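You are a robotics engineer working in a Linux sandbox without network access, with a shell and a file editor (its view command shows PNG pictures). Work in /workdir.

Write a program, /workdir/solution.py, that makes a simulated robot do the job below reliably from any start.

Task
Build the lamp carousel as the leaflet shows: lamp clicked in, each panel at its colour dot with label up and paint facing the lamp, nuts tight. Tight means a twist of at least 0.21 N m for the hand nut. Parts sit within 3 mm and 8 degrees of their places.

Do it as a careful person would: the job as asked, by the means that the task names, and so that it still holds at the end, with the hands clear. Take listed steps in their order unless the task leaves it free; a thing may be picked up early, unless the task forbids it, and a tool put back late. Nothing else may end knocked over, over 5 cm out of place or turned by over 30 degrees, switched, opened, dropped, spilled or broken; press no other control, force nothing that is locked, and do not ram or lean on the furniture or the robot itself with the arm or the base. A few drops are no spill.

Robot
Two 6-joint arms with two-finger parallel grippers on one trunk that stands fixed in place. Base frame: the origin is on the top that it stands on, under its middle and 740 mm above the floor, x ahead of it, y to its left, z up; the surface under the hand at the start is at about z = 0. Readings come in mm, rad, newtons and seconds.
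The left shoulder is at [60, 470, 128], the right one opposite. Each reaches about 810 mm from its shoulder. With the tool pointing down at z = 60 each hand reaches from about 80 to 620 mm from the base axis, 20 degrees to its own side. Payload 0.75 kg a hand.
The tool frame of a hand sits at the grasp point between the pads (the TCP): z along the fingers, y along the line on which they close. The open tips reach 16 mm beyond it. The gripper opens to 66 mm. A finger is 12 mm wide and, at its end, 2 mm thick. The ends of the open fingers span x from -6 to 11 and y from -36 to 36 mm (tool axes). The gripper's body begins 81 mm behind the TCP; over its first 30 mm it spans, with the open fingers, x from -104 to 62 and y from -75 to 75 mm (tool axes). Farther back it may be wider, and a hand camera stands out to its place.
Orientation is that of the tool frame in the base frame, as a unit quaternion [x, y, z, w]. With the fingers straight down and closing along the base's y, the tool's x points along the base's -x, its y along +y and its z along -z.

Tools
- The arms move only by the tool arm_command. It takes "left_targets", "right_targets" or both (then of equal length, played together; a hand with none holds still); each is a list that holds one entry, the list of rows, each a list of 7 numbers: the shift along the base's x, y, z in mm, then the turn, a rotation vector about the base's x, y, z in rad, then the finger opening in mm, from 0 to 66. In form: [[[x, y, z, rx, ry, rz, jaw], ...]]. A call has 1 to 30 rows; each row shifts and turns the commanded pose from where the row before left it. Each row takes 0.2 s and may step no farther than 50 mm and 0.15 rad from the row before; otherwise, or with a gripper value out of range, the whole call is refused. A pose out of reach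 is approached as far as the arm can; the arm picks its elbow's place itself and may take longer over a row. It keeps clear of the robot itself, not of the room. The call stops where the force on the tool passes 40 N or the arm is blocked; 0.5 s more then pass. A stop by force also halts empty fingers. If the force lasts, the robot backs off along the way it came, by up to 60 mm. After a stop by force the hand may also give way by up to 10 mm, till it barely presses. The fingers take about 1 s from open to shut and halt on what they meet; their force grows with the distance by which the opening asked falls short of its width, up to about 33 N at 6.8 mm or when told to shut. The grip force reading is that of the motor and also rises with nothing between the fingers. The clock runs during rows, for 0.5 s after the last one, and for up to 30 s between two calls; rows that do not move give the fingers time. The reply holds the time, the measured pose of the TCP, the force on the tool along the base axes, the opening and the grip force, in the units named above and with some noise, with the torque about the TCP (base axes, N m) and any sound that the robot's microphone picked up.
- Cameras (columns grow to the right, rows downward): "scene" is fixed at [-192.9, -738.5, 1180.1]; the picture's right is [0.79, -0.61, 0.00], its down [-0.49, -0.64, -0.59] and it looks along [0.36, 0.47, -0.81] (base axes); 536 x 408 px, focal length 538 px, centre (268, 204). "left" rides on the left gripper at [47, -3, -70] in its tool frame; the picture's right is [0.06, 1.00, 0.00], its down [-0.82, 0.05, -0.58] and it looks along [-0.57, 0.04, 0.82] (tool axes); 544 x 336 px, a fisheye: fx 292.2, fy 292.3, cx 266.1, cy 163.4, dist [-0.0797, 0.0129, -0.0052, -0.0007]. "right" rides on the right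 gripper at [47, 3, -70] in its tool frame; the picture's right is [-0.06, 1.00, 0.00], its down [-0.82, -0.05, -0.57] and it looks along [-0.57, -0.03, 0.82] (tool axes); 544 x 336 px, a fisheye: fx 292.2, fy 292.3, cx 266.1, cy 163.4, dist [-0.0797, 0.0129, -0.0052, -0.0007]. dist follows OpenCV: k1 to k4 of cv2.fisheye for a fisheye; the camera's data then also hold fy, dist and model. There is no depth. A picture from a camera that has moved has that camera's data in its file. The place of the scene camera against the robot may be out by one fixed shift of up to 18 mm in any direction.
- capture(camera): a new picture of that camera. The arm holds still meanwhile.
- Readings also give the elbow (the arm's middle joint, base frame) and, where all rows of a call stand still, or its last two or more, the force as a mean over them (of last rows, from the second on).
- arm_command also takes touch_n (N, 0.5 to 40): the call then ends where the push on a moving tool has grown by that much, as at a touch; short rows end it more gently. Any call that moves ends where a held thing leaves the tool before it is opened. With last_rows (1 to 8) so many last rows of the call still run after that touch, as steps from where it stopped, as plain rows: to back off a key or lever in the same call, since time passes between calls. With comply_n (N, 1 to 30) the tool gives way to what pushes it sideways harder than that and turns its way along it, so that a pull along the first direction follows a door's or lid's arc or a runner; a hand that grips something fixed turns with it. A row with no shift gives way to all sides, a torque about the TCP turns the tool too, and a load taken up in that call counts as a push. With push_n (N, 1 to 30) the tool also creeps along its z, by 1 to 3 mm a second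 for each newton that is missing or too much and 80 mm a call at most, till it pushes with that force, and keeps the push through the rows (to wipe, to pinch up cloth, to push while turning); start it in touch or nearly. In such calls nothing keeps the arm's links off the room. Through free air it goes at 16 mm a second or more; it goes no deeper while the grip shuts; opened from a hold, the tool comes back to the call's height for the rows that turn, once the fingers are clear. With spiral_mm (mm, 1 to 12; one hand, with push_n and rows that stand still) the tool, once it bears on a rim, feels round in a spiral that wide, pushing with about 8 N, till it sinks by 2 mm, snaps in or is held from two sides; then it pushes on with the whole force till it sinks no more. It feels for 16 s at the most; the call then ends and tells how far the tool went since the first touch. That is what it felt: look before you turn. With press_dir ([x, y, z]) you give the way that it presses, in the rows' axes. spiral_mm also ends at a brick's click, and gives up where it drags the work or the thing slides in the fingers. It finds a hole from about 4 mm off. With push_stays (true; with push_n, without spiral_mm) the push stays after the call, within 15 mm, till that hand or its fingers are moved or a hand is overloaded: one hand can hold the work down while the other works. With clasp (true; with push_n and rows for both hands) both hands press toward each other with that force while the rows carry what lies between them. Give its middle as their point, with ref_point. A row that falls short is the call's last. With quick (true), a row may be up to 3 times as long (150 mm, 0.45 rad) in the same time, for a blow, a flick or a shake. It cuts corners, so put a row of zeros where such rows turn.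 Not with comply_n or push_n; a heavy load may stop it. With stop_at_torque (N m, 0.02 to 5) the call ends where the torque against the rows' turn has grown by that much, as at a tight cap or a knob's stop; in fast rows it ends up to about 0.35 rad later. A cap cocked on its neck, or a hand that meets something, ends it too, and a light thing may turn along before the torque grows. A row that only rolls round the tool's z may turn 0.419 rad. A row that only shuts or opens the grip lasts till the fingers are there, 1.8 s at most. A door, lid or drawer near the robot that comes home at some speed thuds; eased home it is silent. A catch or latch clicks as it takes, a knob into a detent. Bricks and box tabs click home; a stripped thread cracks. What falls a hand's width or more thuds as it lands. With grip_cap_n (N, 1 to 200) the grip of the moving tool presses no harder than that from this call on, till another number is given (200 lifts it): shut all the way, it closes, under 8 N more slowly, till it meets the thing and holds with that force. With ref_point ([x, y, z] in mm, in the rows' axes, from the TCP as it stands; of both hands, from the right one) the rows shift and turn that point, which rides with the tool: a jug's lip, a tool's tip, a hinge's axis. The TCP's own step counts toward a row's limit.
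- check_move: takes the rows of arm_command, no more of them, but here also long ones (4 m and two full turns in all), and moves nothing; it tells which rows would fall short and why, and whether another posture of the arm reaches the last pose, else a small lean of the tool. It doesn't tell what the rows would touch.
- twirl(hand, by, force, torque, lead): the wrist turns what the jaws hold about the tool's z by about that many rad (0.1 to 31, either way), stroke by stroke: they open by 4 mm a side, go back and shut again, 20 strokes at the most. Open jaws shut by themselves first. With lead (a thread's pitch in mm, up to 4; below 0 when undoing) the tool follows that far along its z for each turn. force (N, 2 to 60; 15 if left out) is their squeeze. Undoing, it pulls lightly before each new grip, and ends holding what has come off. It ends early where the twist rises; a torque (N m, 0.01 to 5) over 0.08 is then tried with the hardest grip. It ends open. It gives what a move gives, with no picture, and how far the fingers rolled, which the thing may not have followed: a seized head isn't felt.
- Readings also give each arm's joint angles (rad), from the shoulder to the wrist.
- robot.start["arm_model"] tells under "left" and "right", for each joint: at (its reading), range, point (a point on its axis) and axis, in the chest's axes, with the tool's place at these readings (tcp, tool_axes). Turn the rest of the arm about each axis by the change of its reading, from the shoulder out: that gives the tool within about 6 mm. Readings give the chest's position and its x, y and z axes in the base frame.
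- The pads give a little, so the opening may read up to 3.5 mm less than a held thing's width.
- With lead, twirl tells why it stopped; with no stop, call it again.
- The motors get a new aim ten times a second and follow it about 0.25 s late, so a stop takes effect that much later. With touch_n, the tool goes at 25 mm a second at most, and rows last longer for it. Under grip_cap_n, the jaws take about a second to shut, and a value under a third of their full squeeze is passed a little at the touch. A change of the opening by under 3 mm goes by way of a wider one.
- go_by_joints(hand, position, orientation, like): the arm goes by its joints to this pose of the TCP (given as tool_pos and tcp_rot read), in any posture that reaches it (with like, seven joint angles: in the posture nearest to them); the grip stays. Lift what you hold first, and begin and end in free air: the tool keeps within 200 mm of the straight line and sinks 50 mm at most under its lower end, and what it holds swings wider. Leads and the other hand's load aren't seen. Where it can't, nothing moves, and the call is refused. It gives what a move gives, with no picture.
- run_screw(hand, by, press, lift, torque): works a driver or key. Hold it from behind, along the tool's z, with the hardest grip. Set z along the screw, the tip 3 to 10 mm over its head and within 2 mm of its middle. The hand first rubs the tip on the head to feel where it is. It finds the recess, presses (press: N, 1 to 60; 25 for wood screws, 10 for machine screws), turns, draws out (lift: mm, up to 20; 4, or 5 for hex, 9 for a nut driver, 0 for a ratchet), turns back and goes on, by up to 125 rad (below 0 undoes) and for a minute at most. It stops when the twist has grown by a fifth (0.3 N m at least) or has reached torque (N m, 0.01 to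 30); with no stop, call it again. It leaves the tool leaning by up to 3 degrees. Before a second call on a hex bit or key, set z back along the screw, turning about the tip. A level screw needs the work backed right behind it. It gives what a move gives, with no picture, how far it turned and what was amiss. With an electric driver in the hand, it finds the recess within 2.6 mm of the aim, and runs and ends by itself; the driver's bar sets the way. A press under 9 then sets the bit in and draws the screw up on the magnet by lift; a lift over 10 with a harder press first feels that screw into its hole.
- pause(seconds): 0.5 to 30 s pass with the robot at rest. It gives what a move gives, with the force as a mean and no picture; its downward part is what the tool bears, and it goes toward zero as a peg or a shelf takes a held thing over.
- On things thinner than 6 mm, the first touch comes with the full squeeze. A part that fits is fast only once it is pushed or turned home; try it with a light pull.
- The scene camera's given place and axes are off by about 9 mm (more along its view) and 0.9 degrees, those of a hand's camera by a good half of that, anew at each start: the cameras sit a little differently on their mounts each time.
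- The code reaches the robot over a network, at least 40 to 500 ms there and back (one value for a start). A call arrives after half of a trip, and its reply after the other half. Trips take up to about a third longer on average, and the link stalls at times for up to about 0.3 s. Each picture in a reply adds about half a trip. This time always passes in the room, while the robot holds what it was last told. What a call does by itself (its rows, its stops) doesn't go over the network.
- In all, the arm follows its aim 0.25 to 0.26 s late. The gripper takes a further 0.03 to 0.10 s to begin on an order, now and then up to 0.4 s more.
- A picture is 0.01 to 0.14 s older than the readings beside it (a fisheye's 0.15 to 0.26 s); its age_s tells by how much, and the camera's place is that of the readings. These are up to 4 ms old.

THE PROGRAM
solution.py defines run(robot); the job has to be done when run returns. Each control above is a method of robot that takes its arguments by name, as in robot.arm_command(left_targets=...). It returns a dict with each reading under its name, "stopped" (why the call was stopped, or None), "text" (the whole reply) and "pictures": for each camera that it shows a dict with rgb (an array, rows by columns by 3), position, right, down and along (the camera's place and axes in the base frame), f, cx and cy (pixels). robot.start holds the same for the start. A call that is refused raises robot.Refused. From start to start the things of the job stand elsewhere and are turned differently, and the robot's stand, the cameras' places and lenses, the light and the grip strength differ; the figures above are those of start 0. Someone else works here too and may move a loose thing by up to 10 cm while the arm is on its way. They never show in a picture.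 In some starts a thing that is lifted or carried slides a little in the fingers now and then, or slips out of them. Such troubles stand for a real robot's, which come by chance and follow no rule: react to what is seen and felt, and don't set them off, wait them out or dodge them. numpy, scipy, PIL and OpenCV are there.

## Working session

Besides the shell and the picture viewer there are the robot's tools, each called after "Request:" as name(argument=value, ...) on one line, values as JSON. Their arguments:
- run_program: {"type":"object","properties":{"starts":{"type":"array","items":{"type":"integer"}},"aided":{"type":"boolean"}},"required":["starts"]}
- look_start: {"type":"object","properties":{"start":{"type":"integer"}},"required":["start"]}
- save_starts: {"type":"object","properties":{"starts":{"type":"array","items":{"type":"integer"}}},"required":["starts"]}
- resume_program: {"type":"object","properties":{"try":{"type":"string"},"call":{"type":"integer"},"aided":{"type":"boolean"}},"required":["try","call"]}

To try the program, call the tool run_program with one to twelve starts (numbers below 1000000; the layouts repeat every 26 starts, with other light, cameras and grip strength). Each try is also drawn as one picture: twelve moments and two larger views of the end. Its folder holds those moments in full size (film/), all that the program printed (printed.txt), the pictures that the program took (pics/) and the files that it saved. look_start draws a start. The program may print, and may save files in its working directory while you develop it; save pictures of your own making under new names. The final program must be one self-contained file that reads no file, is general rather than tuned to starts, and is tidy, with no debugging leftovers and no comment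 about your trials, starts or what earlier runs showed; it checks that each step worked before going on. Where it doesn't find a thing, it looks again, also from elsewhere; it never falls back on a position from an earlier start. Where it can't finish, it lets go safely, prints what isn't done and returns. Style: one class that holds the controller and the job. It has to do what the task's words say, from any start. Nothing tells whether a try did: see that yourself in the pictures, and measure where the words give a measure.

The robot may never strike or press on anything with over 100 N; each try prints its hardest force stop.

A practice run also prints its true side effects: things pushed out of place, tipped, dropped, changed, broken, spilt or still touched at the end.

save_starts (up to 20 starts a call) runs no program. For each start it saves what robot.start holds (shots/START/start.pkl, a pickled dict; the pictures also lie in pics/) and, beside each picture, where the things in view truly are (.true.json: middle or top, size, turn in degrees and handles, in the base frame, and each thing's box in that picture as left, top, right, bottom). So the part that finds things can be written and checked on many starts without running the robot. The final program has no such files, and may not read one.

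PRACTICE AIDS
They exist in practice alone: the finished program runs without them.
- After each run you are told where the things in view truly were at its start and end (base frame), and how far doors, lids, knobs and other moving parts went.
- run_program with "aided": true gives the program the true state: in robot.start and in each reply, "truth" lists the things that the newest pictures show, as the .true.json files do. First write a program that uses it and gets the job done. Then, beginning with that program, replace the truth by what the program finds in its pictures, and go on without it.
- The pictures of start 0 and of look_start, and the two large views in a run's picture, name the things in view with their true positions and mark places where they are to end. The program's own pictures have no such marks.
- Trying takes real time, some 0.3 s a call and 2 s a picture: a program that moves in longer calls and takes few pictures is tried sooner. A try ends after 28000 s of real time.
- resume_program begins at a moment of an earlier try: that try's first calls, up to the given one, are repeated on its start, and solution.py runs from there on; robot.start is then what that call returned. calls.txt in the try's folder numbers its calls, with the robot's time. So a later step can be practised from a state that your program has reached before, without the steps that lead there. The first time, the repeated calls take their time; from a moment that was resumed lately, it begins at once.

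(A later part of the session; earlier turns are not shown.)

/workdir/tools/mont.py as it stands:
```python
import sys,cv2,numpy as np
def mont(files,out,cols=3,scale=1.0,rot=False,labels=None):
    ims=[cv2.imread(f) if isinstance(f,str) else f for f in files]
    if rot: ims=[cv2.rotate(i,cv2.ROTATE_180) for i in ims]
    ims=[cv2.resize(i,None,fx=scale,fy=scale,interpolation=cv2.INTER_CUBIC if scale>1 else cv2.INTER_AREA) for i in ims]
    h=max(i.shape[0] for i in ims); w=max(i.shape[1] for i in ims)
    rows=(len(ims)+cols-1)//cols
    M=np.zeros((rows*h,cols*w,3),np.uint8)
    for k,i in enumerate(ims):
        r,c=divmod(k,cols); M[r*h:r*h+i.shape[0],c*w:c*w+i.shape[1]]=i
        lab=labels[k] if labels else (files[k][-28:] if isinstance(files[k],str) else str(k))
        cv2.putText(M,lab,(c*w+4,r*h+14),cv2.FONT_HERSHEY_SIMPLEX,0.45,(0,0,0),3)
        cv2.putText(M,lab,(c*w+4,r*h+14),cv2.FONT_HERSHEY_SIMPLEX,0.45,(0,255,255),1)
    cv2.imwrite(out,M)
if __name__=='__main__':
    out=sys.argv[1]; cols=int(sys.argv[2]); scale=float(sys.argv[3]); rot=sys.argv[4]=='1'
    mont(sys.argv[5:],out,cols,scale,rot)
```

```bash
cd /workdir; cat src/c_parts.py
```

```text
# ---------------------------------------------------------------- the parts
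# A part's frame lies at the middle of its underside. The base's x points to the yellow dot, a panel's x out of its back.

PLATE, HUB_TOP, SOCKET_TOP, HOLDER_TOP, RING_TOP, ROD_TOP = 16.0, 24.0, 30.0, 32.0, 144.0, 153.0
ROD_CIRCLE, PAINT_TOP = 93.0, 100.0
SLOTS = {colour: spin(2, k * 60 * DEG) @ shift(78, 0, PLATE) for k, colour in enumerate(HUES)}
RODS = [spin(2, angle * DEG) @ shift(ROD_CIRCLE, 0, 0) for angle in (30, 150, 270)]
DOT = np.array([18., 0, 0])
ALL_TURNS = spin(2, np.arange(24) * 15 * DEG)
SHEET = spin(1, 30 * DEG)
HOLDER = box((-5.45, 5.45), (-28.9, 28.9), (0, HOLDER_TOP - PLATE))
RACK_SLOTS = [shift(x, y, 8) for x, y in product((-38, 38), (62, 0, -62))]
RACK_PEGS = [shift(0, y, 6) for y in (78, 26, -26, -78)]
SOLIDS = {
    "base": [drum(107, 0, PLATE), drum(20, PLATE, HUB_TOP), drum(11.75, PLATE, SOCKET_TOP),
             *copies(SLOTS.values(), HOLDER), *copies(RODS, drum(4, PLATE, ROD_TOP))],
    "leaflet": [box((0, 190), (-212, 212), (0, 3)), *placed(SHEET, [box((-6, 12), (-216, 216), (0, 305))])],
    "panel rack": [box((-57, 57), (-91, 91), (0, 8)), *copies(RACK_SLOTS, HOLDER)],
    "lamp rack": [box((-25, 25), (-102, 102), (0, 6)), *placed(RACK_PEGS[0], [drum(9, 0, 14)]), *copies(RACK_PEGS[1:], drum(4, 0, 30))],
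    "ring stand": [box((-104, 104), (-8, 8), (0, 14)), box((-8, 8), (-104, 104), (0, 14))],
    "lamp": [drum(3, 0, 126), drum(7, 14, 110)],
    "narrow tube": [drum(15, 0, 114)],
    "wide tube": [drum(23.5, 0, 114)],
    "lid": [drum(20, 0, 7), drum(25, 7, 17)],
    "panel": [box((-1.5, 1.5), (-25, 25), (0, 120))],
    "spacer": [drum(7, 0, 122)],
    "ring": copies(spin(2, np.arange(12) * 30 * DEG), box((66, 102), (-20, 20), (0, 6))),
    "nut": [drum(7.3, 0, 5), drum(13, 5, 16)],
}


def base_edges(eye):
    out = [rim(107, PLATE, "not mat", 72), rim(11.75, SOCKET_TOP, "light", 24), rim(-4.1, SOCKET_TOP - 1, "light", 12),
           end_arc(eye, 19.9, HUB_TOP, 1, "dark", 30)]
    for slot in SLOTS.values():
        local = apply(inverse(slot), eye)
        holder = box_outline(local, HOLDER, "dark", 5)
        edges = [holder[holder[:, 2] > 4], rim(8.25, 0, "vivid", 16, DOT[:2])]
        for side in (-1, 1):
            if -side * local[0] > -0.3 * local[2] and abs(local[0]) < 0.9 * local[2]:
                edges.append(line((side * 2.6, -22, 13.9), (side * 2.6, 22, 13.9), side * X, "dark", 8))
        out.append(moved(slot, np.vstack(edges)))
    return np.vstack(out)


def panel_rack_edges(eye):
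    return box_outline(eye, SOLIDS["panel rack"][0], "dark", 5)


def lamp_rack_edges(eye):
    return box_outline(eye, SOLIDS["lamp rack"][0], "dark", 5)


def lamp_edges(eye):
    return np.vstack([flanks(eye, 2.9, 111, 124, "warm", 6), end_arc(eye, 2.3, 125.7, 1, "warm", 10),
                      flanks(eye, 3.8, 2, 13, "warm", 8), end_arc(eye, 2.8, 0, -1, "warm", 12),
                      flanks(eye, 5.6, 28, 92, ("not mat", "light"), 20),
                      drum_outline(eye, 6.8, 93.5, 109.3, EITHER, 14, 5), drum_outline(eye, 6.8, 14.7, 26.5, EITHER, 14, 5)])


def narrow_tube_edges(eye):
    return drum_outline(eye, 14.7, 0, 114, "glassy", 40, 26)


def wide_tube_edges(eye):
    return drum_outline(eye, 23.5, 0, 114, "warm", 48, 26)


def lid_edges(eye):
    face = rim(-15, 0, EITHER, 40) if eye[2] < 0 else end_arc(eye, 4.4, 16, -1, "dark", 16)
    return np.vstack([drum_outline(eye, 24.8, 7.3, 16.8, ("light", "dull"), 60, 3), face])


def panel_edges(eye):
    edges = box_outline(eye, SOLIDS["panel"][0], EITHER, 4, creases=True)
    if eye[0] > -0.2 * length(eye - 60 * Z):
        return edges
    corners, paint = np.array([(-1.5, -25, 0), (-1.5, 25, 0), (-1.5, 25, PAINT_TOP), (-1.5, -25, PAINT_TOP)]), ("vivid", "dark")
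    return np.vstack([edges[edges[:, 2] > PAINT_TOP + 2], *(line(corners[k - 1], corners[k], way, paint, count) for k, way, count in
                                                  zip(range(4), (-Y, -Z, Y, Z), (24, 12, 24, 12)))])


def spacer_edges(eye):
    return drum_outline(eye, 7, 0, 122, "blue", 24, 28)


def ring_edges(eye):
    inner = rim(-66, 6, "red", 60)
    inner[facing(inner, eye), 2] = 0
    return np.vstack([drum_outline(eye, 104, 0, 6, "red", 90, 0), inner, *(rim(-5, 5, "red", 14, rod[:2, 3]) for rod in RODS)])


def nut_edges(eye):
    """The outline of the star-shaped knob, and of its collar when seen from the side."""
    star, out = spin(2, np.arange(16) * np.pi / 8)[:, :3, 0] * np.tile((14, 11.8), 8)[:, None], []
    for start, end in zip(star, np.roll(star, -1, 0)):
        up = -1 if (eye @ unit(start + end) > 13) == (eye[2] > 16) else 1
        level = (10.5 + 5.5 * up) * Z
        out.append(line(start + level, end + level, unit(np.cross(end - start, Z)) + 0.3 * up * Z, "dark", 3, 0.2))
    bearings, elevation = wrapped(heading(star - eye) - heading(-eye)), np.arctan2(abs(eye[2] - 10), length(eye[:2]))
    if elevation < 75 * DEG:
        out += [line(tip + 5 * Z, tip + 16 * Z, unit(tip), "dark", 6, 0.15) for tip in star[[bearings.argmin(), bearings.argmax()]]]
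    if elevation < 35 * DEG:
        out += [flanks(eye, 7.3, 0, 4, "dark", 3), end_arc(eye, 7.3, 0, -1, "dark", 20)]
    return np.vstack(out)


def finger_edges(opening):
    out = []
    for side in (-1, 1):
        back, front, far, side_low, side_high = np.array(
            [(-2, -0.08, 16), (7.8, -0.04, 16), (-20.6, 5.1, -35), (7.8, 1.9, 16), (18.9, 26.3, -40)]) * (1, side, 1) + side * opening / 2 * Y
        out += [line(back, far, -X, "dark", 24), line(back, front, Z, "dark", 8, 0.2), line(side_low, side_high, (1, 0.3 * side, 0.3), "dark", 20)]
    return np.vstack(out)


EDGES = {"base": base_edges, "panel rack": panel_rack_edges, "lamp rack": lamp_rack_edges, "lamp": lamp_edges,
         "narrow tube": narrow_tube_edges, "wide tube": wide_tube_edges, "lid": lid_edges, "panel": panel_edges,
         "spacer": spacer_edges, "ring": ring_edges, "nut": nut_edges}


def circles(radii, heights, count=12):
    return np.vstack([rim(radius, height, "light", count)[:, :3] for radius, height in product(radii, heights)])


def lattice(xs, ys, zs):
    return np.array(list(product(xs, ys, zs)), float)


def fringe(x, y, z):
    """Points round a rectangle."""
    return np.vstack([lattice((-x, x), np.linspace(-y, y, 14), [z]), lattice(np.linspace(-x, x, int(14 * x / y)), (-y, y), [z])])


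# By what a thing is first found: groups of points that show a tint, and the turns that have to be tried.
MARKS = {
    "base": ([("white", circles((35, 55, 100), [PLATE])), ("mat", circles([118], [0], 36)),
              ("black", np.vstack([apply(slot, lattice([0], (-22, -8, 8, 22), [12])) for slot in SLOTS.values()]))], (0, 60, 4)),
    "leaflet": ([("white", apply(SHEET, np.vstack([lattice([0], np.linspace(-200, 200, 15), [12]), lattice([0], (-202, 202), range(30, 160, 20))]))),
                 ("mat", np.vstack([lattice([-10], np.linspace(-200, 200, 15), [0]), lattice(range(0, 70, 10), (-222, 222), [0])]))], (-40, 40, 2)),
    "panel rack": ([("black", fringe(51, 85, 8)), ("mat", fringe(67, 101, 0))], (0, 180, 3)),
    "lamp rack": ([("black", fringe(19, 96, 6)), ("mat", fringe(35, 112, 0)), ("blue", lattice([0], (-78, -26, 26), (40, 70, 100))),
                   ("black", lattice((-18, 18), (66, 80, 94), [6])), ("mat", lattice((-15, 0, 15), (-114, -130), [0]))], (0, 360, 3)),
    "ring": ([("red", circles((72, 98), [6], 18)), ("mat", circles([116], [0], 24))], (0, 1, 1)),
    "ring stand": ([(tint, np.vstack(apply(ALL_TURNS[::6], lattice((35, 45, 55), (-aside, aside), [12])))) for tint, aside in (("black", 5), ("mat", 16))], (0, 90, 3)),
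    "narrow tube": ([("glassy", circles([9], (12, 40, 72, 104), 6)), ("mat", circles([24], [0]))], (0, 1, 1)),
    "wide tube": ([("amber", circles([16], (12, 40, 72, 104), 6)), ("mat", circles([33], [0]))], (0, 1, 1)),
    "lid": ([("white", circles((12, 20), [16])), ("mat", circles([36], [0]))], (0, 1, 1)),
    "nut": ([("black", circles([8], [12], 8)), ("mat", circles([23], [4]))], (0, 1, 1)),
}
TINT_OF = {"base": "pale", "leaflet": "motley", "panel rack": "black", "lamp rack": "black", "ring stand": "black", "lamp": "pale",
           "narrow tube": "glassy", "wide tube": "amber", "lid": "pale", "panel": "pale", "spacer": "blue", "ring": "red", "nut": "black"}
MIDDLE = {"lamp": 60, "narrow tube": 57, "wide tube": 57, "lid": 12, "panel": 60, "spacer": 61, "ring": 3, "nut": 10.5}
EITHER_WAY_UP, SQUAT = ("narrow tube", "wide tube", "spacer", "ring"), ("lid", "nut")
ATTITUDES = np.array([spin(2, yaw * DEG) @ spin(1, lean * DEG) for lean in range(0, 181, 45)
                      for yaw in (range(0, 360, 45) if lean % 180 else (0, 15, 30))])
PANEL_CORNERS = np.array([(0, -25, -60), (0, 25, -60), (0, 25, 60), (0, -25, 60)])
PANEL_BORDER = np.vstack([np.linspace(PANEL_CORNERS[k - 1], PANEL_CORNERS[k], count, endpoint=False) for k, count in enumerate((10, 5, 10, 5))])


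def flips_about(middle):
    """A part as it is, and turned upside down about this height."""
    return shift(0, 0, middle) @ spin(0, np.array([0, np.pi])) @ shift(0, 0, -middle)


def tumbled(kind, aside, turn):
    """Doubt about a part that may lie in any way."""
    about = adjoint(shift(0, 0, MIDDLE[kind]))
    small = 3 if kind in SQUAT else 1
    return about @ spread(aside, aside, aside, small * turn, small * turn, {"panel": turn, "nut": 0.2, "ring": turn}.get(kind, 1e-4)) @ about.T


ROBOT_SOLIDS = [drum(55, 0, 60), drum(38, 0, 120), *placed(shift(0, 0, 100) @ spin(1, -18 * DEG), [drum(30, 0, 700)]),
                *(solid for place in SHOULDER.values() for solid in placed(shift(*place[:2], 0), [drum(112, 0, 22), drum(76, 0, 190)]))]


# ---------------------------------------------------------------- how the parts are held

PINCH, HOVER, LOOSELY = np.array([2.0, 0, 10.0]), 45, 6
SHIFTED = spread(5, 5, 0.02, 1e-4, 1e-4, 0.05)
# A panel has play in its slot. It stands upright, or leans to one side until it touches both walls.
STANCES = shift(np.array([0, 0.5, -0.5]), 0, 0) @ spin(1, np.array([0, -4.2, 4.2]) * DEG)
LEANS = np.array([0, 8, 16, 24, 32, 40, 50, -10, -20, -30, -40]) * DEG


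def steepness(tools):
    """Above zero where a tool points down enough. High above the table it may lie level."""
    return np.clip((tools[..., 2, 3] - 240) / 100, -0.4, 0.15) - tools[..., 2, 2]


def grips(places, yaws=(0,), leans=LEANS):
    """Tool poses in a part's frame that pinch it at one of these places."""
    return np.array([place @ pointing(yaw, lean) @ pose(place=-PINCH) for place, yaw, lean in product(places, yaws, leans)])


def holding(width, gap, force, options, turns=ALL_TURNS):
    """How wide a part is in the fingers, the gap on each side before they shut, and the turns that leave it alike."""
    return Record(width=width, opening=min(66, width + 2 * gap), force=force, grips=options, turns=turns)


ACROSS = (90 * DEG, -90 * DEG)
HOLDS = {
    "lamp": holding(14, 10, 200, grips([shift(0, 0, 101)])),
    "narrow tube": holding(30, 10, 20, grips([shift(0, 0, 100)])),
    "wide tube": holding(47, 10, 20, grips([shift(0, 0, 100)])),
    "lid": holding(50, 8, 20, grips([shift(0, 0, 12)])),
    "panel": holding(3, 10, 200, grips([shift(0, y, 108) for y in (0, -10, 10)], ACROSS), ALL_TURNS[:1]),
    "spacer": holding(14, 6, 200, grips([shift(0, 0, 106)])),
    "ring": holding(38, 10, 200, grips(ALL_TURNS @ shift(85, 0, 2), ACROSS, LEANS[[0, 2, 4, 8]]), ALL_TURNS[::8]),
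    "nut": holding(26, 9, 200, grips([shift(-1, 0, 11)], leans=np.array([0, 4, 8, 12, 16, 24, 32, 42, -12, -24]) * DEG)),
}


@lru_cache(maxsize=None)
def any_holds(kind):
    """Every way to pinch a part that keeps it clear of the palm. The lamp is only held by its caps."""
    usual, leans = HOLDS[kind], np.arange(-180, 180, 15) * DEG
    heights = {"lamp": (21, 101), "lid": [12], "nut": [11], "ring": [2]}.get(kind, np.linspace(14, 2 * MIDDLE[kind] - 14, 5))
    ways = [(usual.width, grips(shift(0, 0, heights), heading(ALL_TURNS[:, :3, 0]), leans))]
    if kind == "panel":
        by_edges = [grips(shift(0, 0, heights), (roll, roll + np.pi), leans) @ shift(0, 0, 25 * abs(roll)) for roll in (0, -0.17, 0.17, -0.35, 0.35)]
        ways = [(50, np.vstack(by_edges)), (3, grips(pose(place=lattice([0], (-13, 0, 13), heights)), ACROSS, leans))]
    elif kind == "ring":
        ways = [(usual.width, usual.grips)]
    return [holding(width, 8, usual.force, options[hand_gaps(options, width, SOLIDS[kind], False) > 8]) for width, options in ways]


# A nut runs down its rod by this many rad. The wrist's axis meets the pads at SPINDLE, and the hand sweeps SWEEP round it.
THREAD_START, LEAD, RUN_DOWN, TIGHT = 151.6, 1.25 / (2 * np.pi), 38.0, 0.21
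SPINDLE, SWEEP = np.array([1.6, 0, 10.0]), [drum(75, -84, -43), drum(124, -160, -79), drum(42, -245, -105)]


# Ever wider searches for a part in the fingers: the share of its edges that has to fit, and the play allowed.
SLIPS = ((0.45, (3, 0.7, 0.05, 0.01)), (0.5, (4, 0.7, 0.25, 0.01)), (0.6, (4, 3, 0.1, 0.1)), (0.6, (12, 0.7, 0.25, 0.01)))
# Where a part that has caught on its opening is tried next.
FEELERS = np.array([(0, 0), (0, 0), (0, 0), (0.8, 0), (-0.8, 0), (0, 0), (0, 1), (0, -1), (0, 0), (1.5, 1), (-1.5, -1), (1.5, -1), (-1.5, 1)])


def seat_on(parent, local, *gates, lean=np.inf, near=3, slack=0):
    """A place for a part: the heights at which it passes an opening on its way down, and how far the tool may lean.

    The part may be let go once it is this near. Where a part has fallen, the fingertips may meet the table up to slack
    before they are fully round it.
    """
    return Record(parent=parent, local=local, gates=gates, lean=lean, near=near, slack=slack)


# ---------------------------------------------------------------- the table

CELL = 4.0
TABLE = (250, -70), (370, 560)
ROOM_WALLS = [box((640, 1000), (-900, 900), (0, 200))]
UNSEEN_WALLS = ROOM_WALLS + [box((-150, 640), (-640, 430), (0, 156)), box((470, 640), (-340, 220), (0, 275))]
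# Where a hand looks over the table from, round after round: x, y to its own side, turn towards the middle and lean.
OVERLOOKS = (((230, 430, 90, -10), (120, 300, 20, -5), (300, 180, 70, 0), (330, 260, 150, -10)),
             ((400, 400, 40, -5), (60, 230, 80, 0), (180, 130, 10, -5), (260, 420, -40, -10)),
             ((330, 330, 0, -15), (40, 260, 0, 10), (380, 260, 110, -15), (200, 250, 120, -10)))

STANDS_ALONE = ("narrow tube", "wide tube", "lid", "nut")
STEPS = ["lamp", "narrow tube", "wide tube", "lid", "blue panel", "yellow panel", "red panel", "orange panel", "green panel",
         "purple panel", *["spacer"] * 3, "ring", *["nut"] * 3]
```

```bash
cd /workdir; cat src/x_dev.py; cat tools/st.py; cat tmp/mk.sh
```

```text
# ================= dev harness
import pickle, time, os, traceback, copy
cv2.setNumThreads(1)
np.set_printoptions(precision=2, suppress=True, linewidth=220)


def tilt(frame):
    return np.arccos(np.clip(frame[2, 2], -1, 1))


class Tap:
    def __init__(s, robot):
        s.r = robot; s.start = robot.start; s.Refused = getattr(robot, 'Refused', KeyError); s.n = 0; s.log = []; s.truth = {}; s.events = []; s.t = 0; s.fr = []

    def __getattr__(s, name):
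        if name.startswith('_'): raise AttributeError(name)
        def call(**k):
            r = getattr(s.r, name)(**k); s.n += 1; s.t = r.get('time_s', s.t)
            if r.get('heard') or r.get('stopped'): s.events.append((s.n, r.get('heard'), r.get('stopped')))
            s.log.append((s.n, name, k, {a: b for a, b in r.items() if a != 'pictures'}))
            if 'truth' in r and name == 'capture': s.truth = r['truth']
            return r
        return call


def overlay(shot, marks, sc=2):
    im = cv2.resize(shot.lens['rgb'][:, :, ::-1], None, fx=sc, fy=sc, interpolation=cv2.INTER_CUBIC).copy()
    for name, uv, fits in marks:
        for p, f in zip(uv, fits):
            cv2.circle(im, tuple(np.round(((p + 0.5) * sc - 0.5) * 16).astype(int)), 14, (0, 255, 0) if f > .5 else (255, 0, 255), -1, cv2.LINE_AA, 4)
    return cv2.rotate(im, cv2.ROTATE_180)


class Dev(Builder):
    quiet = False; files = True

    def __init__(s, robot):
        s.out = open('dev.txt', 'a') if s.files else None; s.shot = None
        Builder.__init__(s, robot if isinstance(robot, Tap) else Tap(robot))

    def note(s, *a):
        while getattr(s.robot, 'events', None): s.note('EVENT', s.robot.events.pop(0))
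        t = f'[{s.robot.n} {s.robot.t:.0f}s cpu{time.process_time():.0f}] ' + ' '.join(str(x) for x in a)
        if s.out: s.out.write(t + '\n'); s.out.flush()
        elif not s.quiet: print(t)

    def state(s):
        return {k: v for k, v in s.__dict__.items() if k not in ('robot', 'out', 'shot')}

    def flush_shot(s):
        if s.shot is not None and s.files:
            os.makedirs('ov', exist_ok=True); cv2.imwrite(f'ov/{s.shot.n:04d}.jpg', overlay(s.shot, s.shot.marks), [1, 88])
        s.shot = None

    def prepare(s, arm, picture):
        s.flush_shot()
        if s.files:
            os.makedirs('st', exist_ok=True); pickle.dump((s.state(), arm.name, picture), open(f'st/{s.robot.n:04d}.pkl', 'wb'))
        shot = Builder.prepare(s, arm, picture); s.mark(shot); return shot

    def mark(s, shot):
        if not hasattr(shot, 'marks'): shot.marks = []; shot.n = s.robot.n; s.shot = shot

    def match(s, shot, thing, *a, **k):
        s.mark(shot); fr = s.relative(thing, shot.arm.camera); sg = np.sqrt(np.diag(s.doubt(thing, shot.arm.camera)))
        f = Builder.match(s, shot, thing, *a, **k)
        if f is not None:
            shot.marks.append((thing.name, project(shot.lens, apply(fr @ from_twist(f.twist), f.edges[:, :3])), f.fits))
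            if thing.kind != 'hand' or f.share < 0.8:
                s.note(f'  {shot.arm.name[0]} sees {thing.name} n{len(f.edges)} sh{f.share:.2f} sur{f.surprise:.1f}', f.twist[:3].round(1), (f.twist[3:] / DEG).round(1), 'sg', sg[:3].round(1), (sg[3:] / DEG).round(1))
        else: s.note(f'  {shot.arm.name[0]} no view of {thing.name}')
        return f

    def travel(s, arm, tool, **k):
        r = Builder.travel(s, arm, tool, **k)
        e = to_twist(inverse(tool) @ s.frame(arm))
        s.note('travel', arm.name[0], tool[:3, 3].round(), 'q', arm.joints, 'miss', e[:3].round(1), (e[3:] / DEG).round(1), '' if r else 'NO WAY'); return r

    def slide(s, arm, way, point=(0, 0, 0), *a, **k):
        p = apply(s.frame(arm), point); Builder.slide(s, arm, way, point, *a, **k)
        s.note('slide', arm.name[0], way.round(1), 'miss', (apply(s.frame(arm), point) - p - way).round(1))

    def learn_lag(s, arm, joints, aims, turned, free):
        s.robot.fr.append((s.robot.n, arm.name, joints, aims, arm.joints, free, arm.in_step, arm.held.kind if arm.held else None, arm.lag.copy()))
        Builder.learn_lag(s, arm, joints, aims, turned, free)

    def set_jaw(s, arm, *a, **k):
        Builder.set_jaw(s, arm, *a, **k); s.note('jaw', arm.name[0], arm.jaw, '->', arm.opening, s.reply[arm.name + '_gripper_force'])

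    def save(s, tag):
        pickle.dump((s.state(), s.robot.n), open(f'ck_{tag}.pkl', 'wb')); s.note('CHECKPOINT', tag)

    @classmethod
    def resume(c, robot, path):
        s = c.__new__(c); s.out = open('dev.txt', 'a'); s.shot = None; s.robot = Tap(robot)
        st, s.robot.n = pickle.load(open('/workdir/runs/' + path, 'rb')); s.__dict__.update(st); return s

    def real(s, thing):
        names = {'lamp': 'xenon lamp', 'narrow tube': 'narrow filter tube', 'wide tube': 'wide filter tube', 'lid': 'filter lid', 'spacer': 'spacer tube', 'ring': 'top ring', 'nut': 'hand nut', 'base': 'carousel base'}
        name = names.get(thing.kind) or thing.name.replace('panel', 'exposure panel')
        tr = s.robot.truth; tr = tr['things'] if isinstance(tr, dict) and tr else tr
        s.note('TRUE', thing.name, [(t['centre'], t['yaw'], t['tilt']) for t in tr if t['name'] == name], 'est', s.frame(thing)[:3, 3].round(1))

    def finish(s):
        s.flush_shot(); pickle.dump(s.robot.log, open('log.pkl', 'wb')); pickle.dump(s.robot.fr, open('fr.pkl', 'wb'))

    def from_truth(s, truth):
        tr = {}
        for t in (truth['things'] if isinstance(truth, dict) else truth): tr.setdefault(t['name'], []).append(t)
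        at = lambda t, a=0, z=0: shift(t['centre'][0], t['centre'][1], z) @ spin(2, (t['yaw'] + a) * DEG)
        flat = lambda d, a: (d, d, 0.02, 1e-4, 1e-4, a * DEG)
        s.base = s.add('base', at(tr['carousel base'][0], 90), flat(2, 1))
        P = np.array([tr[c + ' exposure panel'][0]['centre'] for c in ('yellow', 'blue', 'purple', 'orange') if c + ' exposure panel' in tr])
        t = tr['red exposure panel'][0]; s.panel_rack = s.add('panel rack', at(t, 90) @ shift(-38, 0, 0), flat(3, 1))
        s.panels = {c: s.add('panel', sl, (0.7, 0.8, 0.1, 0.01, 0.03, 0.015), s.panel_rack, c + ' panel') for c, sl in zip(('yellow', 'green', 'blue', 'purple', 'red', 'orange'), RACK_SLOTS)}
        s.lamp_rack = s.add('lamp rack', at(tr['xenon lamp'][0], 90) @ shift(0, -78, 0), flat(2, 1))
        s.lamp = s.add('lamp', RACK_PEGS[0], (0.5, 0.5, 0.1, 0.015, 0.015, 1e-4), s.lamp_rack)
        s.spacers = [s.add('spacer', p, (0.5, 0.5, 0.1, 0.01, 0.01, 1e-4), s.lamp_rack) for p in RACK_PEGS[1:]]
        s.narrow = s.add('narrow tube', at(tr['narrow filter tube'][0]), flat(2, 0.01))
        s.wide = s.add('wide tube', at(tr['wide filter tube'][0]), flat(2, 0.01))
        s.lid = s.add('lid', at(tr['filter lid'][0]), flat(2, 0.01))
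        s.ring = s.add('ring', at(tr['top ring'][0], 90, 14), flat(2, 1))
        s.nuts = [s.add('nut', at(t), flat(2, 0.01)) for t in tr.get('hand nut', [])]
        s.walls = ROOM_WALLS
        for t in s.things: t.seat = seat_on(t.parent, t.local, {'lamp': 14, 'spacer': 30, 'panel': 16}.get(t.kind, 0))
import os; os.environ['OMP_NUM_THREADS']='1'
from rect import *
from mont import mont
Dev.files=False
def load(run,n,see=()):
    st,name,pic=pickle.load(open(f'/workdir/runs/{run}/st/{n:04d}.pkl','rb'))
    b=Dev.__new__(Dev); b.__dict__.update(st); b.out=None; b.shot=None; b.robot=Record(n=n,t=0)
    s=b.prepare(b.arms[name],pic)
    for t in see: b.see(s,eval('b.'+t))
    return b,s
def log(run): return pickle.load(open(f'/workdir/runs/{run}/log.pkl','rb'))
cd /workdir; cat tmp/common.py tmp/j.py > tmp/job.py; python3 tools/build.py tmp/job.py; python3 -c "import ast;ast.parse(open('solution.py').read())"; date
```

```bash
cd /workdir; grep -n -E "===|MISHAP|FALLEN|REAL|HANDOVER|holes" runs/028_start170/dev.txt | cut -c1-200 | tail -50
```

```text
46:[22 57s cpu3] holes 40.5 [11.79  8.35  0.7   0.29]
142:[24 67s cpu7] === lamp right merit 1.0 lean 0 final [  0.   0. 101.]
182:[53 123s cpu9] MISHAP the lamp didn't click
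321:[95 223s cpu13] MISHAP the lamp didn't click
460:[135 317s cpu15] === narrow tube right merit 0.98 lean 8 final [ -0.   0. 100.]
532:[183 426s cpu19] === wide tube right merit 0.98 lean 8 final [  0.   0. 100.]
595:[225 516s cpu22] === lid right merit 0.398 lean 0 final [ 0.  0. 12.]
650:[256 572s cpu23] === blue panel left merit 0.969 lean 8 final [  0. -10. 108.]
743:[310 667s cpu26] === yellow panel left merit 0.742 lean 24 final [  0.   0. 108.]
822:[362 764s cpu29] === red panel left merit 0.484 lean 0 relay [  0. -10. 108.]
870:[395 824s cpu30] === red panel right merit 0.808 lean 0 final [  0.  10. 108.]
932:[432 902s cpu33] === orange panel left merit 0.91 lean 0 final [  0. -10. 108.]
1038:[492 1004s cpu35] === green panel left merit 0.331 lean 20 final [  0.  10. 108.]
1101:[532 1082s cpu37] === purple panel left merit 0.363 lean 40 final [  0.   0. 108.]
1163:[569 1156s cpu42] === spacer right merit 0.283 lean 32 final [  0.   0. 106.]
1218:[605 1230s cpu44] === spacer right merit 0.536 lean 16 final [  0.  -0. 106.]
1269:[635 1290s cpu45] === spacer right merit 0.572 lean 16 final [  0.   0. 106.]
1438:[737 1496s cpu51] === ring left merit 0.84 lean 0 final [-22.  -82.1   2. ]
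1465:[755 1536s cpu53] MISHAP the left arm stopped: stopped in row 6 (left hand): the held thing left the tool; the commanded pose is now the measured one
1641:[792 1644s cpu64] FALLEN ring [323.  -51.5 139.4] z axis [0.03 0.01 1.  ] x axis [-0.92  0.4   0.03] low 133.4 gate (np.int64(30),)
1643:[792 1644s cpu64] === ring right merit 0.915 lean 0 final [-82.1  22.    2. ]
1952:[984 1938s cpu71] MISHAP the ring doesn't go in
1963:[1002 1986s cpu71] MISHAP the right arm stopped: stopped in row 14 (right hand): the held thing left the tool; the commanded pose is now the measured one
2165:[1039 2090s cpu82] FALLEN ring [ 373.1 -388.6    6.7] z axis [-0.01 -0.04  1.  ] x axis [-0.93  0.36  0.01] low -0.1 gate (np.int64(50),)
2167:[1039 2090s cpu82] === ring right merit 0.791 lean 0 final [ 73.61 -42.5    2.  ]
2441:[1211 2346s cpu88] MISHAP the ring doesn't go in
2507:[1230 2402s cpu89] MISHAP the right arm stopped: stopped in row 14 (right hand): the held thing left the tool; the commanded pose is now the measured one
2692:[1268 2517s cpu101] FALLEN ring [ 270.4 -190.    78.7] z axis [-0.02 -0.74  0.68] x axis [-0.99 -0.07 -0.11] low 4.5 gate (np.int64(30),)
2694:[1268 2517s cpu101] === ring right merit 0.889 lean 0 final [ 22.  -82.1   2. ]
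3017:[1468 2812s cpu107] MISHAP the ring doesn't go in
3098:[1492 2878s cpu109] MISHAP the base isn't where it was
3105:[1502 2908s cpu109] MISHAP the right arm stopped: stopped in row 9 (right hand): the held thing left the tool; the commanded pose is now the measured one
3289:[1539 3023s cpu120] FALLEN ring [ 350.7 -177.1   89.5] z axis [ 0.29 -0.66  0.7 ] x axis [ 0.94  0.07 -0.33] low 15.7 gate (np.int64(30),)
3291:[1539 3023s cpu120] === ring right merit 0.867 lean 0 final [-82.1 -22.    2. ]
3509:[1676 3230s cpu126] MISHAP the ring doesn't go in
3853:[1854 3521s cpu134] MISHAP the ring doesn't go in
```

```bash
cd /workdir; sed -n 1620,1720p runs/028_start170/dev.txt | cut -c1-200; ls runs/028_start170/ov | awk -F. '$1>770 && $1<840' | tr '\n' ' '
```

```text
[790 1639s cpu63]   r sees lamp rack n68 sh0.98 sur7.1 [-1.6 -0.2 -0.5] [ 0.   0.  -0.3] sg [0.7 0.4 0.8] [0.1 0.1 0.1]
[790 1639s cpu63]   r sees panel rack n30 sh1.00 sur2.4 [0.1 0.3 0.9] [ 0.1 -0.   0. ] sg [0.6 0.4 0.8] [0.1 0.1 0.1]
[791 1644s cpu64] travel r [ 333. -106.  229.] q [ 0.8   0.21  1.33  0.28  1.41 -1.04] miss [ 0.9  0.1 -0.2] [-0.   0.2  0.4] 
[792 1644s cpu64]   r sees base n29 sh0.75 sur0.1 [ 0.1  0.2 -0. ] [ 0. -0.  0.] sg [1.  1.  0.7] [0.2 0.2 0.2]
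[792 1644s cpu64]   r no view of lamp rack
[792 1644s cpu64]   r sees panel rack n65 sh1.00 sur2.6 [0.1 0.5 1.2] [ 0.1 -0.  -0. ] sg [0.8 0.6 0.8] [0.1 0.1 0.2]
[792 1644s cpu64]   r sees ring n116 sh0.66 sur0.1 [0.3 0.3 0.3] [-0.1  0.3 -0. ] sg [2.2 2.2 2.1] [1.7 1.7 2.9]
[792 1644s cpu64]   r sees ring n82 sh0.89 sur2.6 [-1.2 -0.5  0.1] [ 0.3 -0.5 -0. ] sg [1.1 1.1 0.9] [0.4 0.5 2.9]
[792 1644s cpu64]   r sees ring n113 sh0.86 sur1.8 [ 0.4 -0.  -0.1] [-0.2  0.2  0. ] sg [0.9 0.9 0.8] [0.2 0.3 2.9]
[792 1644s cpu64] confirm ring YYY
[792 1644s cpu64]   r sees ring n116 sh0.67 sur0.3 [0.5 0.2 0.1] [-0.   0.2 -0. ] sg [0.9 0.9 0.8] [0.2 0.2 2.9]
[792 1644s cpu64]   r sees ring n80 sh0.92 sur0.5 [-0.7 -0.2  0.2] [ 0.2 -0.2 -0. ] sg [0.8 0.8 0.8] [0.2 0.2 2.9]
[792 1644s cpu64]   r sees ring n113 sh0.86 sur0.2 [ 0.3 -0.2 -0.1] [-0.1  0.1  0. ] sg [0.9 0.9 0.9] [0.2 0.2 2.9]
[792 1644s cpu64]   r sees ring n85 sh0.97 sur3.2 [ 0.4 -0.3  2.3] [-0.1  0.1  0. ] sg [0.9 0.9 0.8] [0.2 0.2 2.9]
[792 1644s cpu64]   r sees ring n80 sh0.86 sur0.7 [-0.6 -0.   1. ] [-0.1  0.   0. ] sg [0.8 0.8 0.8] [0.2 0.2 2.9]
[792 1644s cpu64]   r sees ring n100 sh0.77 sur4.5 [1.  1.1 0.1] [ 0.8 -0.7 -0. ] sg [0.9 0.9 0.9] [0.2 0.2 2.9]
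[792 1644s cpu64] ends by edges [0.94 0.95] gaps [ 0.19 -0.73]
[792 1644s cpu64]   r sees ring n116 sh0.67 sur0.3 [0.5 0.3 0.1] [-0.1  0.2 -0. ] sg [1.3 1.3 1.3] [0.6 0.6 2.9]
[792 1644s cpu64]   r sees ring n82 sh0.90 sur2.2 [-1.  -0.4  0.1] [ 0.3 -0.3 -0. ] sg [1.  1.  0.9] [0.4 0.4 2.9]
[792 1644s cpu64]   r sees ring n113 sh0.86 sur1.8 [ 0.4 -0.1 -0.2] [-0.2  0.2  0. ] sg [0.9 0.9 0.8] [0.2 0.3 2.9]
[792 1644s cpu64] confirm ring YYY
[792 1644s cpu64] FALLEN ring [323.  -51.5 139.4] z axis [0.03 0.01 1.  ] x axis [-0.92  0.4   0.03] low 133.4 gate (np.int64(30),)
[792 1644s cpu64] TRUE ring [] est [322.9 -51.6 136.4]
[792 1644s cpu64] === ring right merit 0.915 lean 0 final [-82.1  22.    2. ]
[793 1650s cpu64] travel l [250. 370. 290.] q [-0.48 -0.45  1.8   0.    1.77  0.04] miss [-0.5 -0.4 -0.2] [ 0.1 -0.2 -0.1] 
[794 1653s cpu64] travel r [ 392. -103.  192.] q [ 0.83  0.54  0.91  0.02  1.7  -0.09] miss [-0.5  0.7 -0.1] [-0.   0.1 -0.2] 
[795 1653s cpu64]   r sees ring n74 sh0.77 sur0.9 [-0.1  0.   0.2] [ 0.   0.2 -0. ] sg [0.8 0.8 0.8] [0.2 0.2 2.9]
[796 1656s cpu64] slide r [ -0.2  -0.9 -22.5] miss [-1.3 -0.4 -0.2]
[797 1657s cpu64] slide r [  0.9   0.3 -12.8] miss [0.2 0.4 1.4]
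[798 1659s cpu64] slide r [ -0.5  -0.4 -10.4] miss [0.4 0.4 1.1]
[799 1661s cpu64] jaw r 0.0 -> 37.4 31.2
[800 1663s cpu64] slide r [ 0.  0. 42.] miss [-0.6  0.1 -1.7]
[801 1663s cpu64]   r sees ring n42 sh0.55 sur13.1 [ 1.   3.6 -3.6] [1.4 1.  0.1] sg [0.7 2.3 1.3] [0.7 0.7 0.7]
[801 1663s cpu64]   r sees ring n42 sh0.55 sur2.8 [ 0.9  3.4 -3.8] [1.5 0.6 0.2] sg [0.7 2.3 1.3] [0.7 0.7 0.7]
[802 1667s cpu64] travel r [ 314. -140.  181.] q [0.9  0.2  1.48 0.02 1.43 0.55] miss [ 0.3 -0.9  4.6] [ 0.7  0.6 -0. ] 
[803 1667s cpu64]   r no view of base
[803 1667s cpu64]   r sees ring n43 sh0.67 sur0.4 [ 0.   0.  -0.1] [0.2 0.  0. ] sg [0.2 0.4 0.3] [0.3 0.3 0.7]
[803 1667s cpu64]   r sees ring n43 sh0.67 sur0.0 [ 0.   0.  -0.1] [0.3 0.  0. ] sg [0.2 0.4 0.3] [0.3 0.3 0.7]
[804 1674s cpu65] travel l [364.  59. 216.] q [-0.72  0.5   0.99 -0.57  1.59  1.52] miss [ 0.6  0.2 -0. ] [-0.  -0.   0.1] 
[805 1674s cpu65]   l sees base n109 sh0.74 sur1.6 [ 0.3 -0.1  0.6] [0.1 0.1 0. ] sg [1.  1.  0.9] [0.2 0.2 0.2]
[805 1674s cpu65]   l sees ring n123 sh0.80 sur7.8 [ 1.   1.  -0.2] [0.2 0.8 0.1] sg [0.8 0.9 0.9] [0.3 0.3 0.7]
[806 1676s cpu65] travel r [ 314. -140.  172.] q [0.9  0.2  1.51 0.02 1.39 0.55] miss [ 0.4 -1.2  3.5] [ 0.7  0.2 -0.1] 
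[807 1678s cpu65] slide r [0.1 1.4 4.5] miss [-0.2 -1.3 -1.2]
[808 1679s cpu65] slide r [0.2 1.3 1.2] miss [-0.1 -0.8 -0.7]
[809 1679s cpu65]   r no view of base
[809 1679s cpu65]   r sees ring n43 sh0.67 sur0.1 [-0.  -0.1 -0. ] [ 0. -0. -0.] sg [0.2 0.3 0.3] [0.2 0.2 0.7]
[809 1679s cpu65]   r sees ring n43 sh0.67 sur0.1 [-0.1 -0.2 -0.1] [ 0.  -0.2 -0. ] sg [0.2 0.3 0.3] [0.2 0.2 0.7]
[810 1679s cpu65]   l sees base n105 sh0.73 sur1.3 [ 0.2 -0.1 -0.1] [0.1 0.  0.1] sg [0.4 0.4 0.4] [0.1 0.1 0.1]
[810 1679s cpu65]   l sees ring n125 sh0.82 sur2.1 [-0.2  0.1 -0.1] [0.  0.2 0. ] sg [0.5 0.6 0.5] [0.2 0.2 0.7]
[811 1682s cpu65] slide r [ 0.4  0.6 -1.3] miss [-0.3  0.  -0.5]
[812 1684s cpu65] slide r [ 0.3 -0.1 -5.5] miss [-0.   0.7  2.9]
[812 1684s cpu65] lower 12.0 [ 0.58 -0.38 14.88 -0.01  0.29  0.23] [2.6, 2.4, 0.0]
[813 1686s cpu65] slide r [ 0.  -0.7 -7.9] miss [0.2 0.8 8.2]
[813 1686s cpu65] lower 7.0 [ 0.53 -0.66 15.15 -0.82  0.13  0.1 ] [-0.9, -0.1, 9.1]
[814 1687s cpu65] slide r [-0.2 -0.8 -8.2] miss [0.2 0.8 8.4]
[814 1687s cpu65] lower 7.0 [ 0.55 -0.78 15.44 -1.58 -0.18  0.2 ] [-2.4, -2.0, 14.1]
[815 1689s cpu65] slide r [0.  0.  5.6] miss [ 0.  -0.8 -2.4]
[816 1689s cpu65]   r no view of base
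[816 1689s cpu65]   r sees ring n43 sh0.65 sur3.5 [0.1 0.1 0.5] [ 1.  -0.4  0. ] sg [0.4 0.8 0.8] [0.6 0.3 0.7]
[816 1689s cpu65]   r sees ring n43 sh0.65 sur0.5 [0.1 0.1 0.5] [ 1.  -0.6  0. ] sg [0.4 0.8 0.8] [0.6 0.3 0.7]
[817 1689s cpu65]   l sees base n109 sh0.77 sur0.4 [ 0.1  0.1 -0.1] [ 0. -0.  0.] sg [0.4 0.3 0.3] [0.1 0.1 0.1]
[817 1689s cpu65]   l sees ring n125 sh0.82 sur1.0 [-0.1 -0.3 -0.1] [ 0.2  0.  -0. ] sg [0.6 0.7 0.7] [0.3 0.2 0.7]
[818 1692s cpu65] travel r [ 314. -140.  172.] q [0.9  0.18 1.53 0.02 1.37 0.55] miss [ 0.3 -1.2  3.9] [ 0.4  0.5 -0.2] 
[819 1694s cpu65] slide r [0.2 1.3 4.5] miss [-0.2 -1.  -0.6]
[820 1694s cpu65]   r no view of base
[820 1694s cpu65]   r sees ring n42 sh0.67 sur1.3 [-0.1 -0.1 -0. ] [-0.2  0.  -0. ] sg [0.2 0.3 0.3] [0.2 0.2 0.7]
[820 1694s cpu65]   r sees ring n42 sh0.67 sur0.1 [-0.1 -0.2 -0. ] [-0.5 -0.  -0. ] sg [0.2 0.3 0.3] [0.2 0.2 0.7]
[821 1694s cpu65]   l sees base n111 sh0.78 sur0.3 [ 0.1  0.1 -0.1] [ 0. -0.  0.] sg [0.3 0.3 0.3] [0.1 0.1 0.1]
[821 1694s cpu65]   l sees ring n122 sh0.82 sur4.0 [-0.1  0.2 -0.1] [-0.3  0.2  0. ] sg [0.5 0.5 0.5] [0.2 0.2 0.7]
[822 1696s cpu65] slide r [ 0.8  1.  -1.3] miss [-0.4 -0.5 -1.2]
[823 1698s cpu65] slide r [0.4 0.5 1.2] miss [-0.2 -0.5  0.1]
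[824 1700s cpu65] slide r [ 0.2  0.5 -0.1] miss [-0.3 -0.4 -0.8]
[825 1701s cpu65] slide r [0.3 0.4 0.8] miss [-0.4 -0.5 -0.4]
[826 1703s cpu65] slide r [0.4 0.5 0.4] miss [-0.3 -0.  -0.2]
[827 1704s cpu65] slide r [ 0.3  0.  -5.8] miss [0.1 0.2 3.2]
[827 1704s cpu65] lower 12.0 [ 0.14 -0.21 15.18 -0.44  0.17  0.22] [1.5, 1.9, 3.4]
[828 1706s cpu65] slide r [-0.1 -0.2 -8.2] miss [0.2 0.3 8.8]
[828 1706s cpu65] lower 7.0 [ 0.14 -0.42 15.81 -1.5  -0.26  0.21] [-1.4, -1.7, 10.3]
[829 1708s cpu65] slide r [-0.2 -0.3 -8.8] miss [0.4 0.5 9.2]
[829 1708s cpu65] lower 7.0 [ 0.27 -0.85 16.22 -2.26 -0.56  0.22] [-1.5, -0.7, 13.5]
[830 1709s cpu65] slide r [0.  0.  4.8] miss [-0.1 -0.6 -2.9]
[831 1712s cpu66] travel l [313.  49. 265.] q [-0.91  0.38  0.94 -0.29  1.64  1.08] miss [ 0.6 -0.1 -1.5] [-0.  -0.1 -0.3] 
[832 1712s cpu66]   l sees base n81 sh0.73 sur0.4 [-0.2  0.   0.4] [-0.  0. -0.] sg [1.  1.  0.7] [0.2 0.2 0.2]
[832 1712s cpu66]   l sees ring n130 sh0.88 sur8.2 [0.3 0.  0.8] [ 1.6 -0.5  0. ] sg [0.7 1.  1.1] [0.6 0.3 0.8]
[833 1714s cpu66] travel r [ 314. -140.  171.] q [0.91 0.17 1.55 0.   1.34 0.56] miss [ 0.3 -0.5  3. ] [ 0.5  0.3 -0. ] 
[834 1716s cpu66] slide r [0.  0.6 3.8] miss [-0.  -1.2 -1.2]
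[835 1717s cpu66] slide r [0.  1.2 1.2] miss [-0.2  0.   0.2]
[836 1717s cpu66]   r no view of base
[836 1717s cpu66]   r sees ring n42 sh0.67 sur1.4 [-0.1 -0.2 -0.4] [-0.2  0.1 -0. ] sg [0.3 0.6 0.6] [0.2 0.2 0.7]
[836 1717s cpu66]   r sees ring n42 sh0.67 sur0.1 [-0.1 -0.3 -0.4] [-0.5 -0.  -0. ] sg [0.3 0.6 0.6] [0.2 0.2 0.7]
[837 1717s cpu66]   l sees base n81 sh0.68 sur0.2 [ 0.1 -0.   0. ] [-0. -0. -0.] sg [0.5 0.5 0.4] [0.1 0.1 0.1]
[837 1717s cpu66]   l sees base n81 sh0.68 sur0.0 [ 0.1 -0.1  0. ] [ 0.  -0.  -0.1] sg [0.5 0.5 0.4] [0.1 0.1 0.1]
[837 1717s cpu66]   l sees ring n131 sh0.88 sur2.4 [-0.1 -0.4  0. ] [-0.3  0.  -0. ] sg [0.5 0.5 0.5] [0.2 0.2 0.8]
[838 1721s cpu66] slide r [ 0.  -0.3 -2.2] miss [-0.2 -0.3 -1.8]
[839 1722s cpu66] slide r [0.2 0.3 1.8] miss [-0.1 -1.1 -1.2]
[840 1724s cpu66] slide r [0.1 1.1 1.2] miss [-0.4 -0.2 -0.7]
[841 1725s cpu66] slide r [0.4 0.2 0.7] miss [ 0.6 -0.4  0.2]
[842 1727s cpu66] slide r [-0.6  0.4 -0.2] miss [-0.4 -0.1 -1.8]
[843 1728s cpu66] slide r [ 0.4  0.1 -4.2] miss [-0.5  1.   3.2]
[843 1728s cpu66] lower 12.0 [ 1.07 -0.16 15.24 -0.41  0.29  0.06] [1.3, 3.5, 0.9]
[844 1730s cpu66] slide r [ 0.5 -1.  -8.2] miss [-0.5  1.   8.9]
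0772.jpg 0774.jpg 0776.jpg 0779.jpg 0781.jpg 0783.jpg 0785.jpg 0787.jpg 0790.jpg 0792.jpg 0795.jpg 0801.jpg 0803.jpg 0805.jpg 0809.jpg 0810.jpg 0816.jpg 0817.jpg 0820.jpg 0821.jpg 0832.jpg 0836.jpg 0837.jpg 
```

```bash
cd /workdir; R=runs/028_start170/ov; python3 tools/mont.py tmp/m.png 2 0.75 0 $R/0787.jpg $R/0790.jpg $R/0805.jpg $R/0832.jpg
```

```text
(no output)
```

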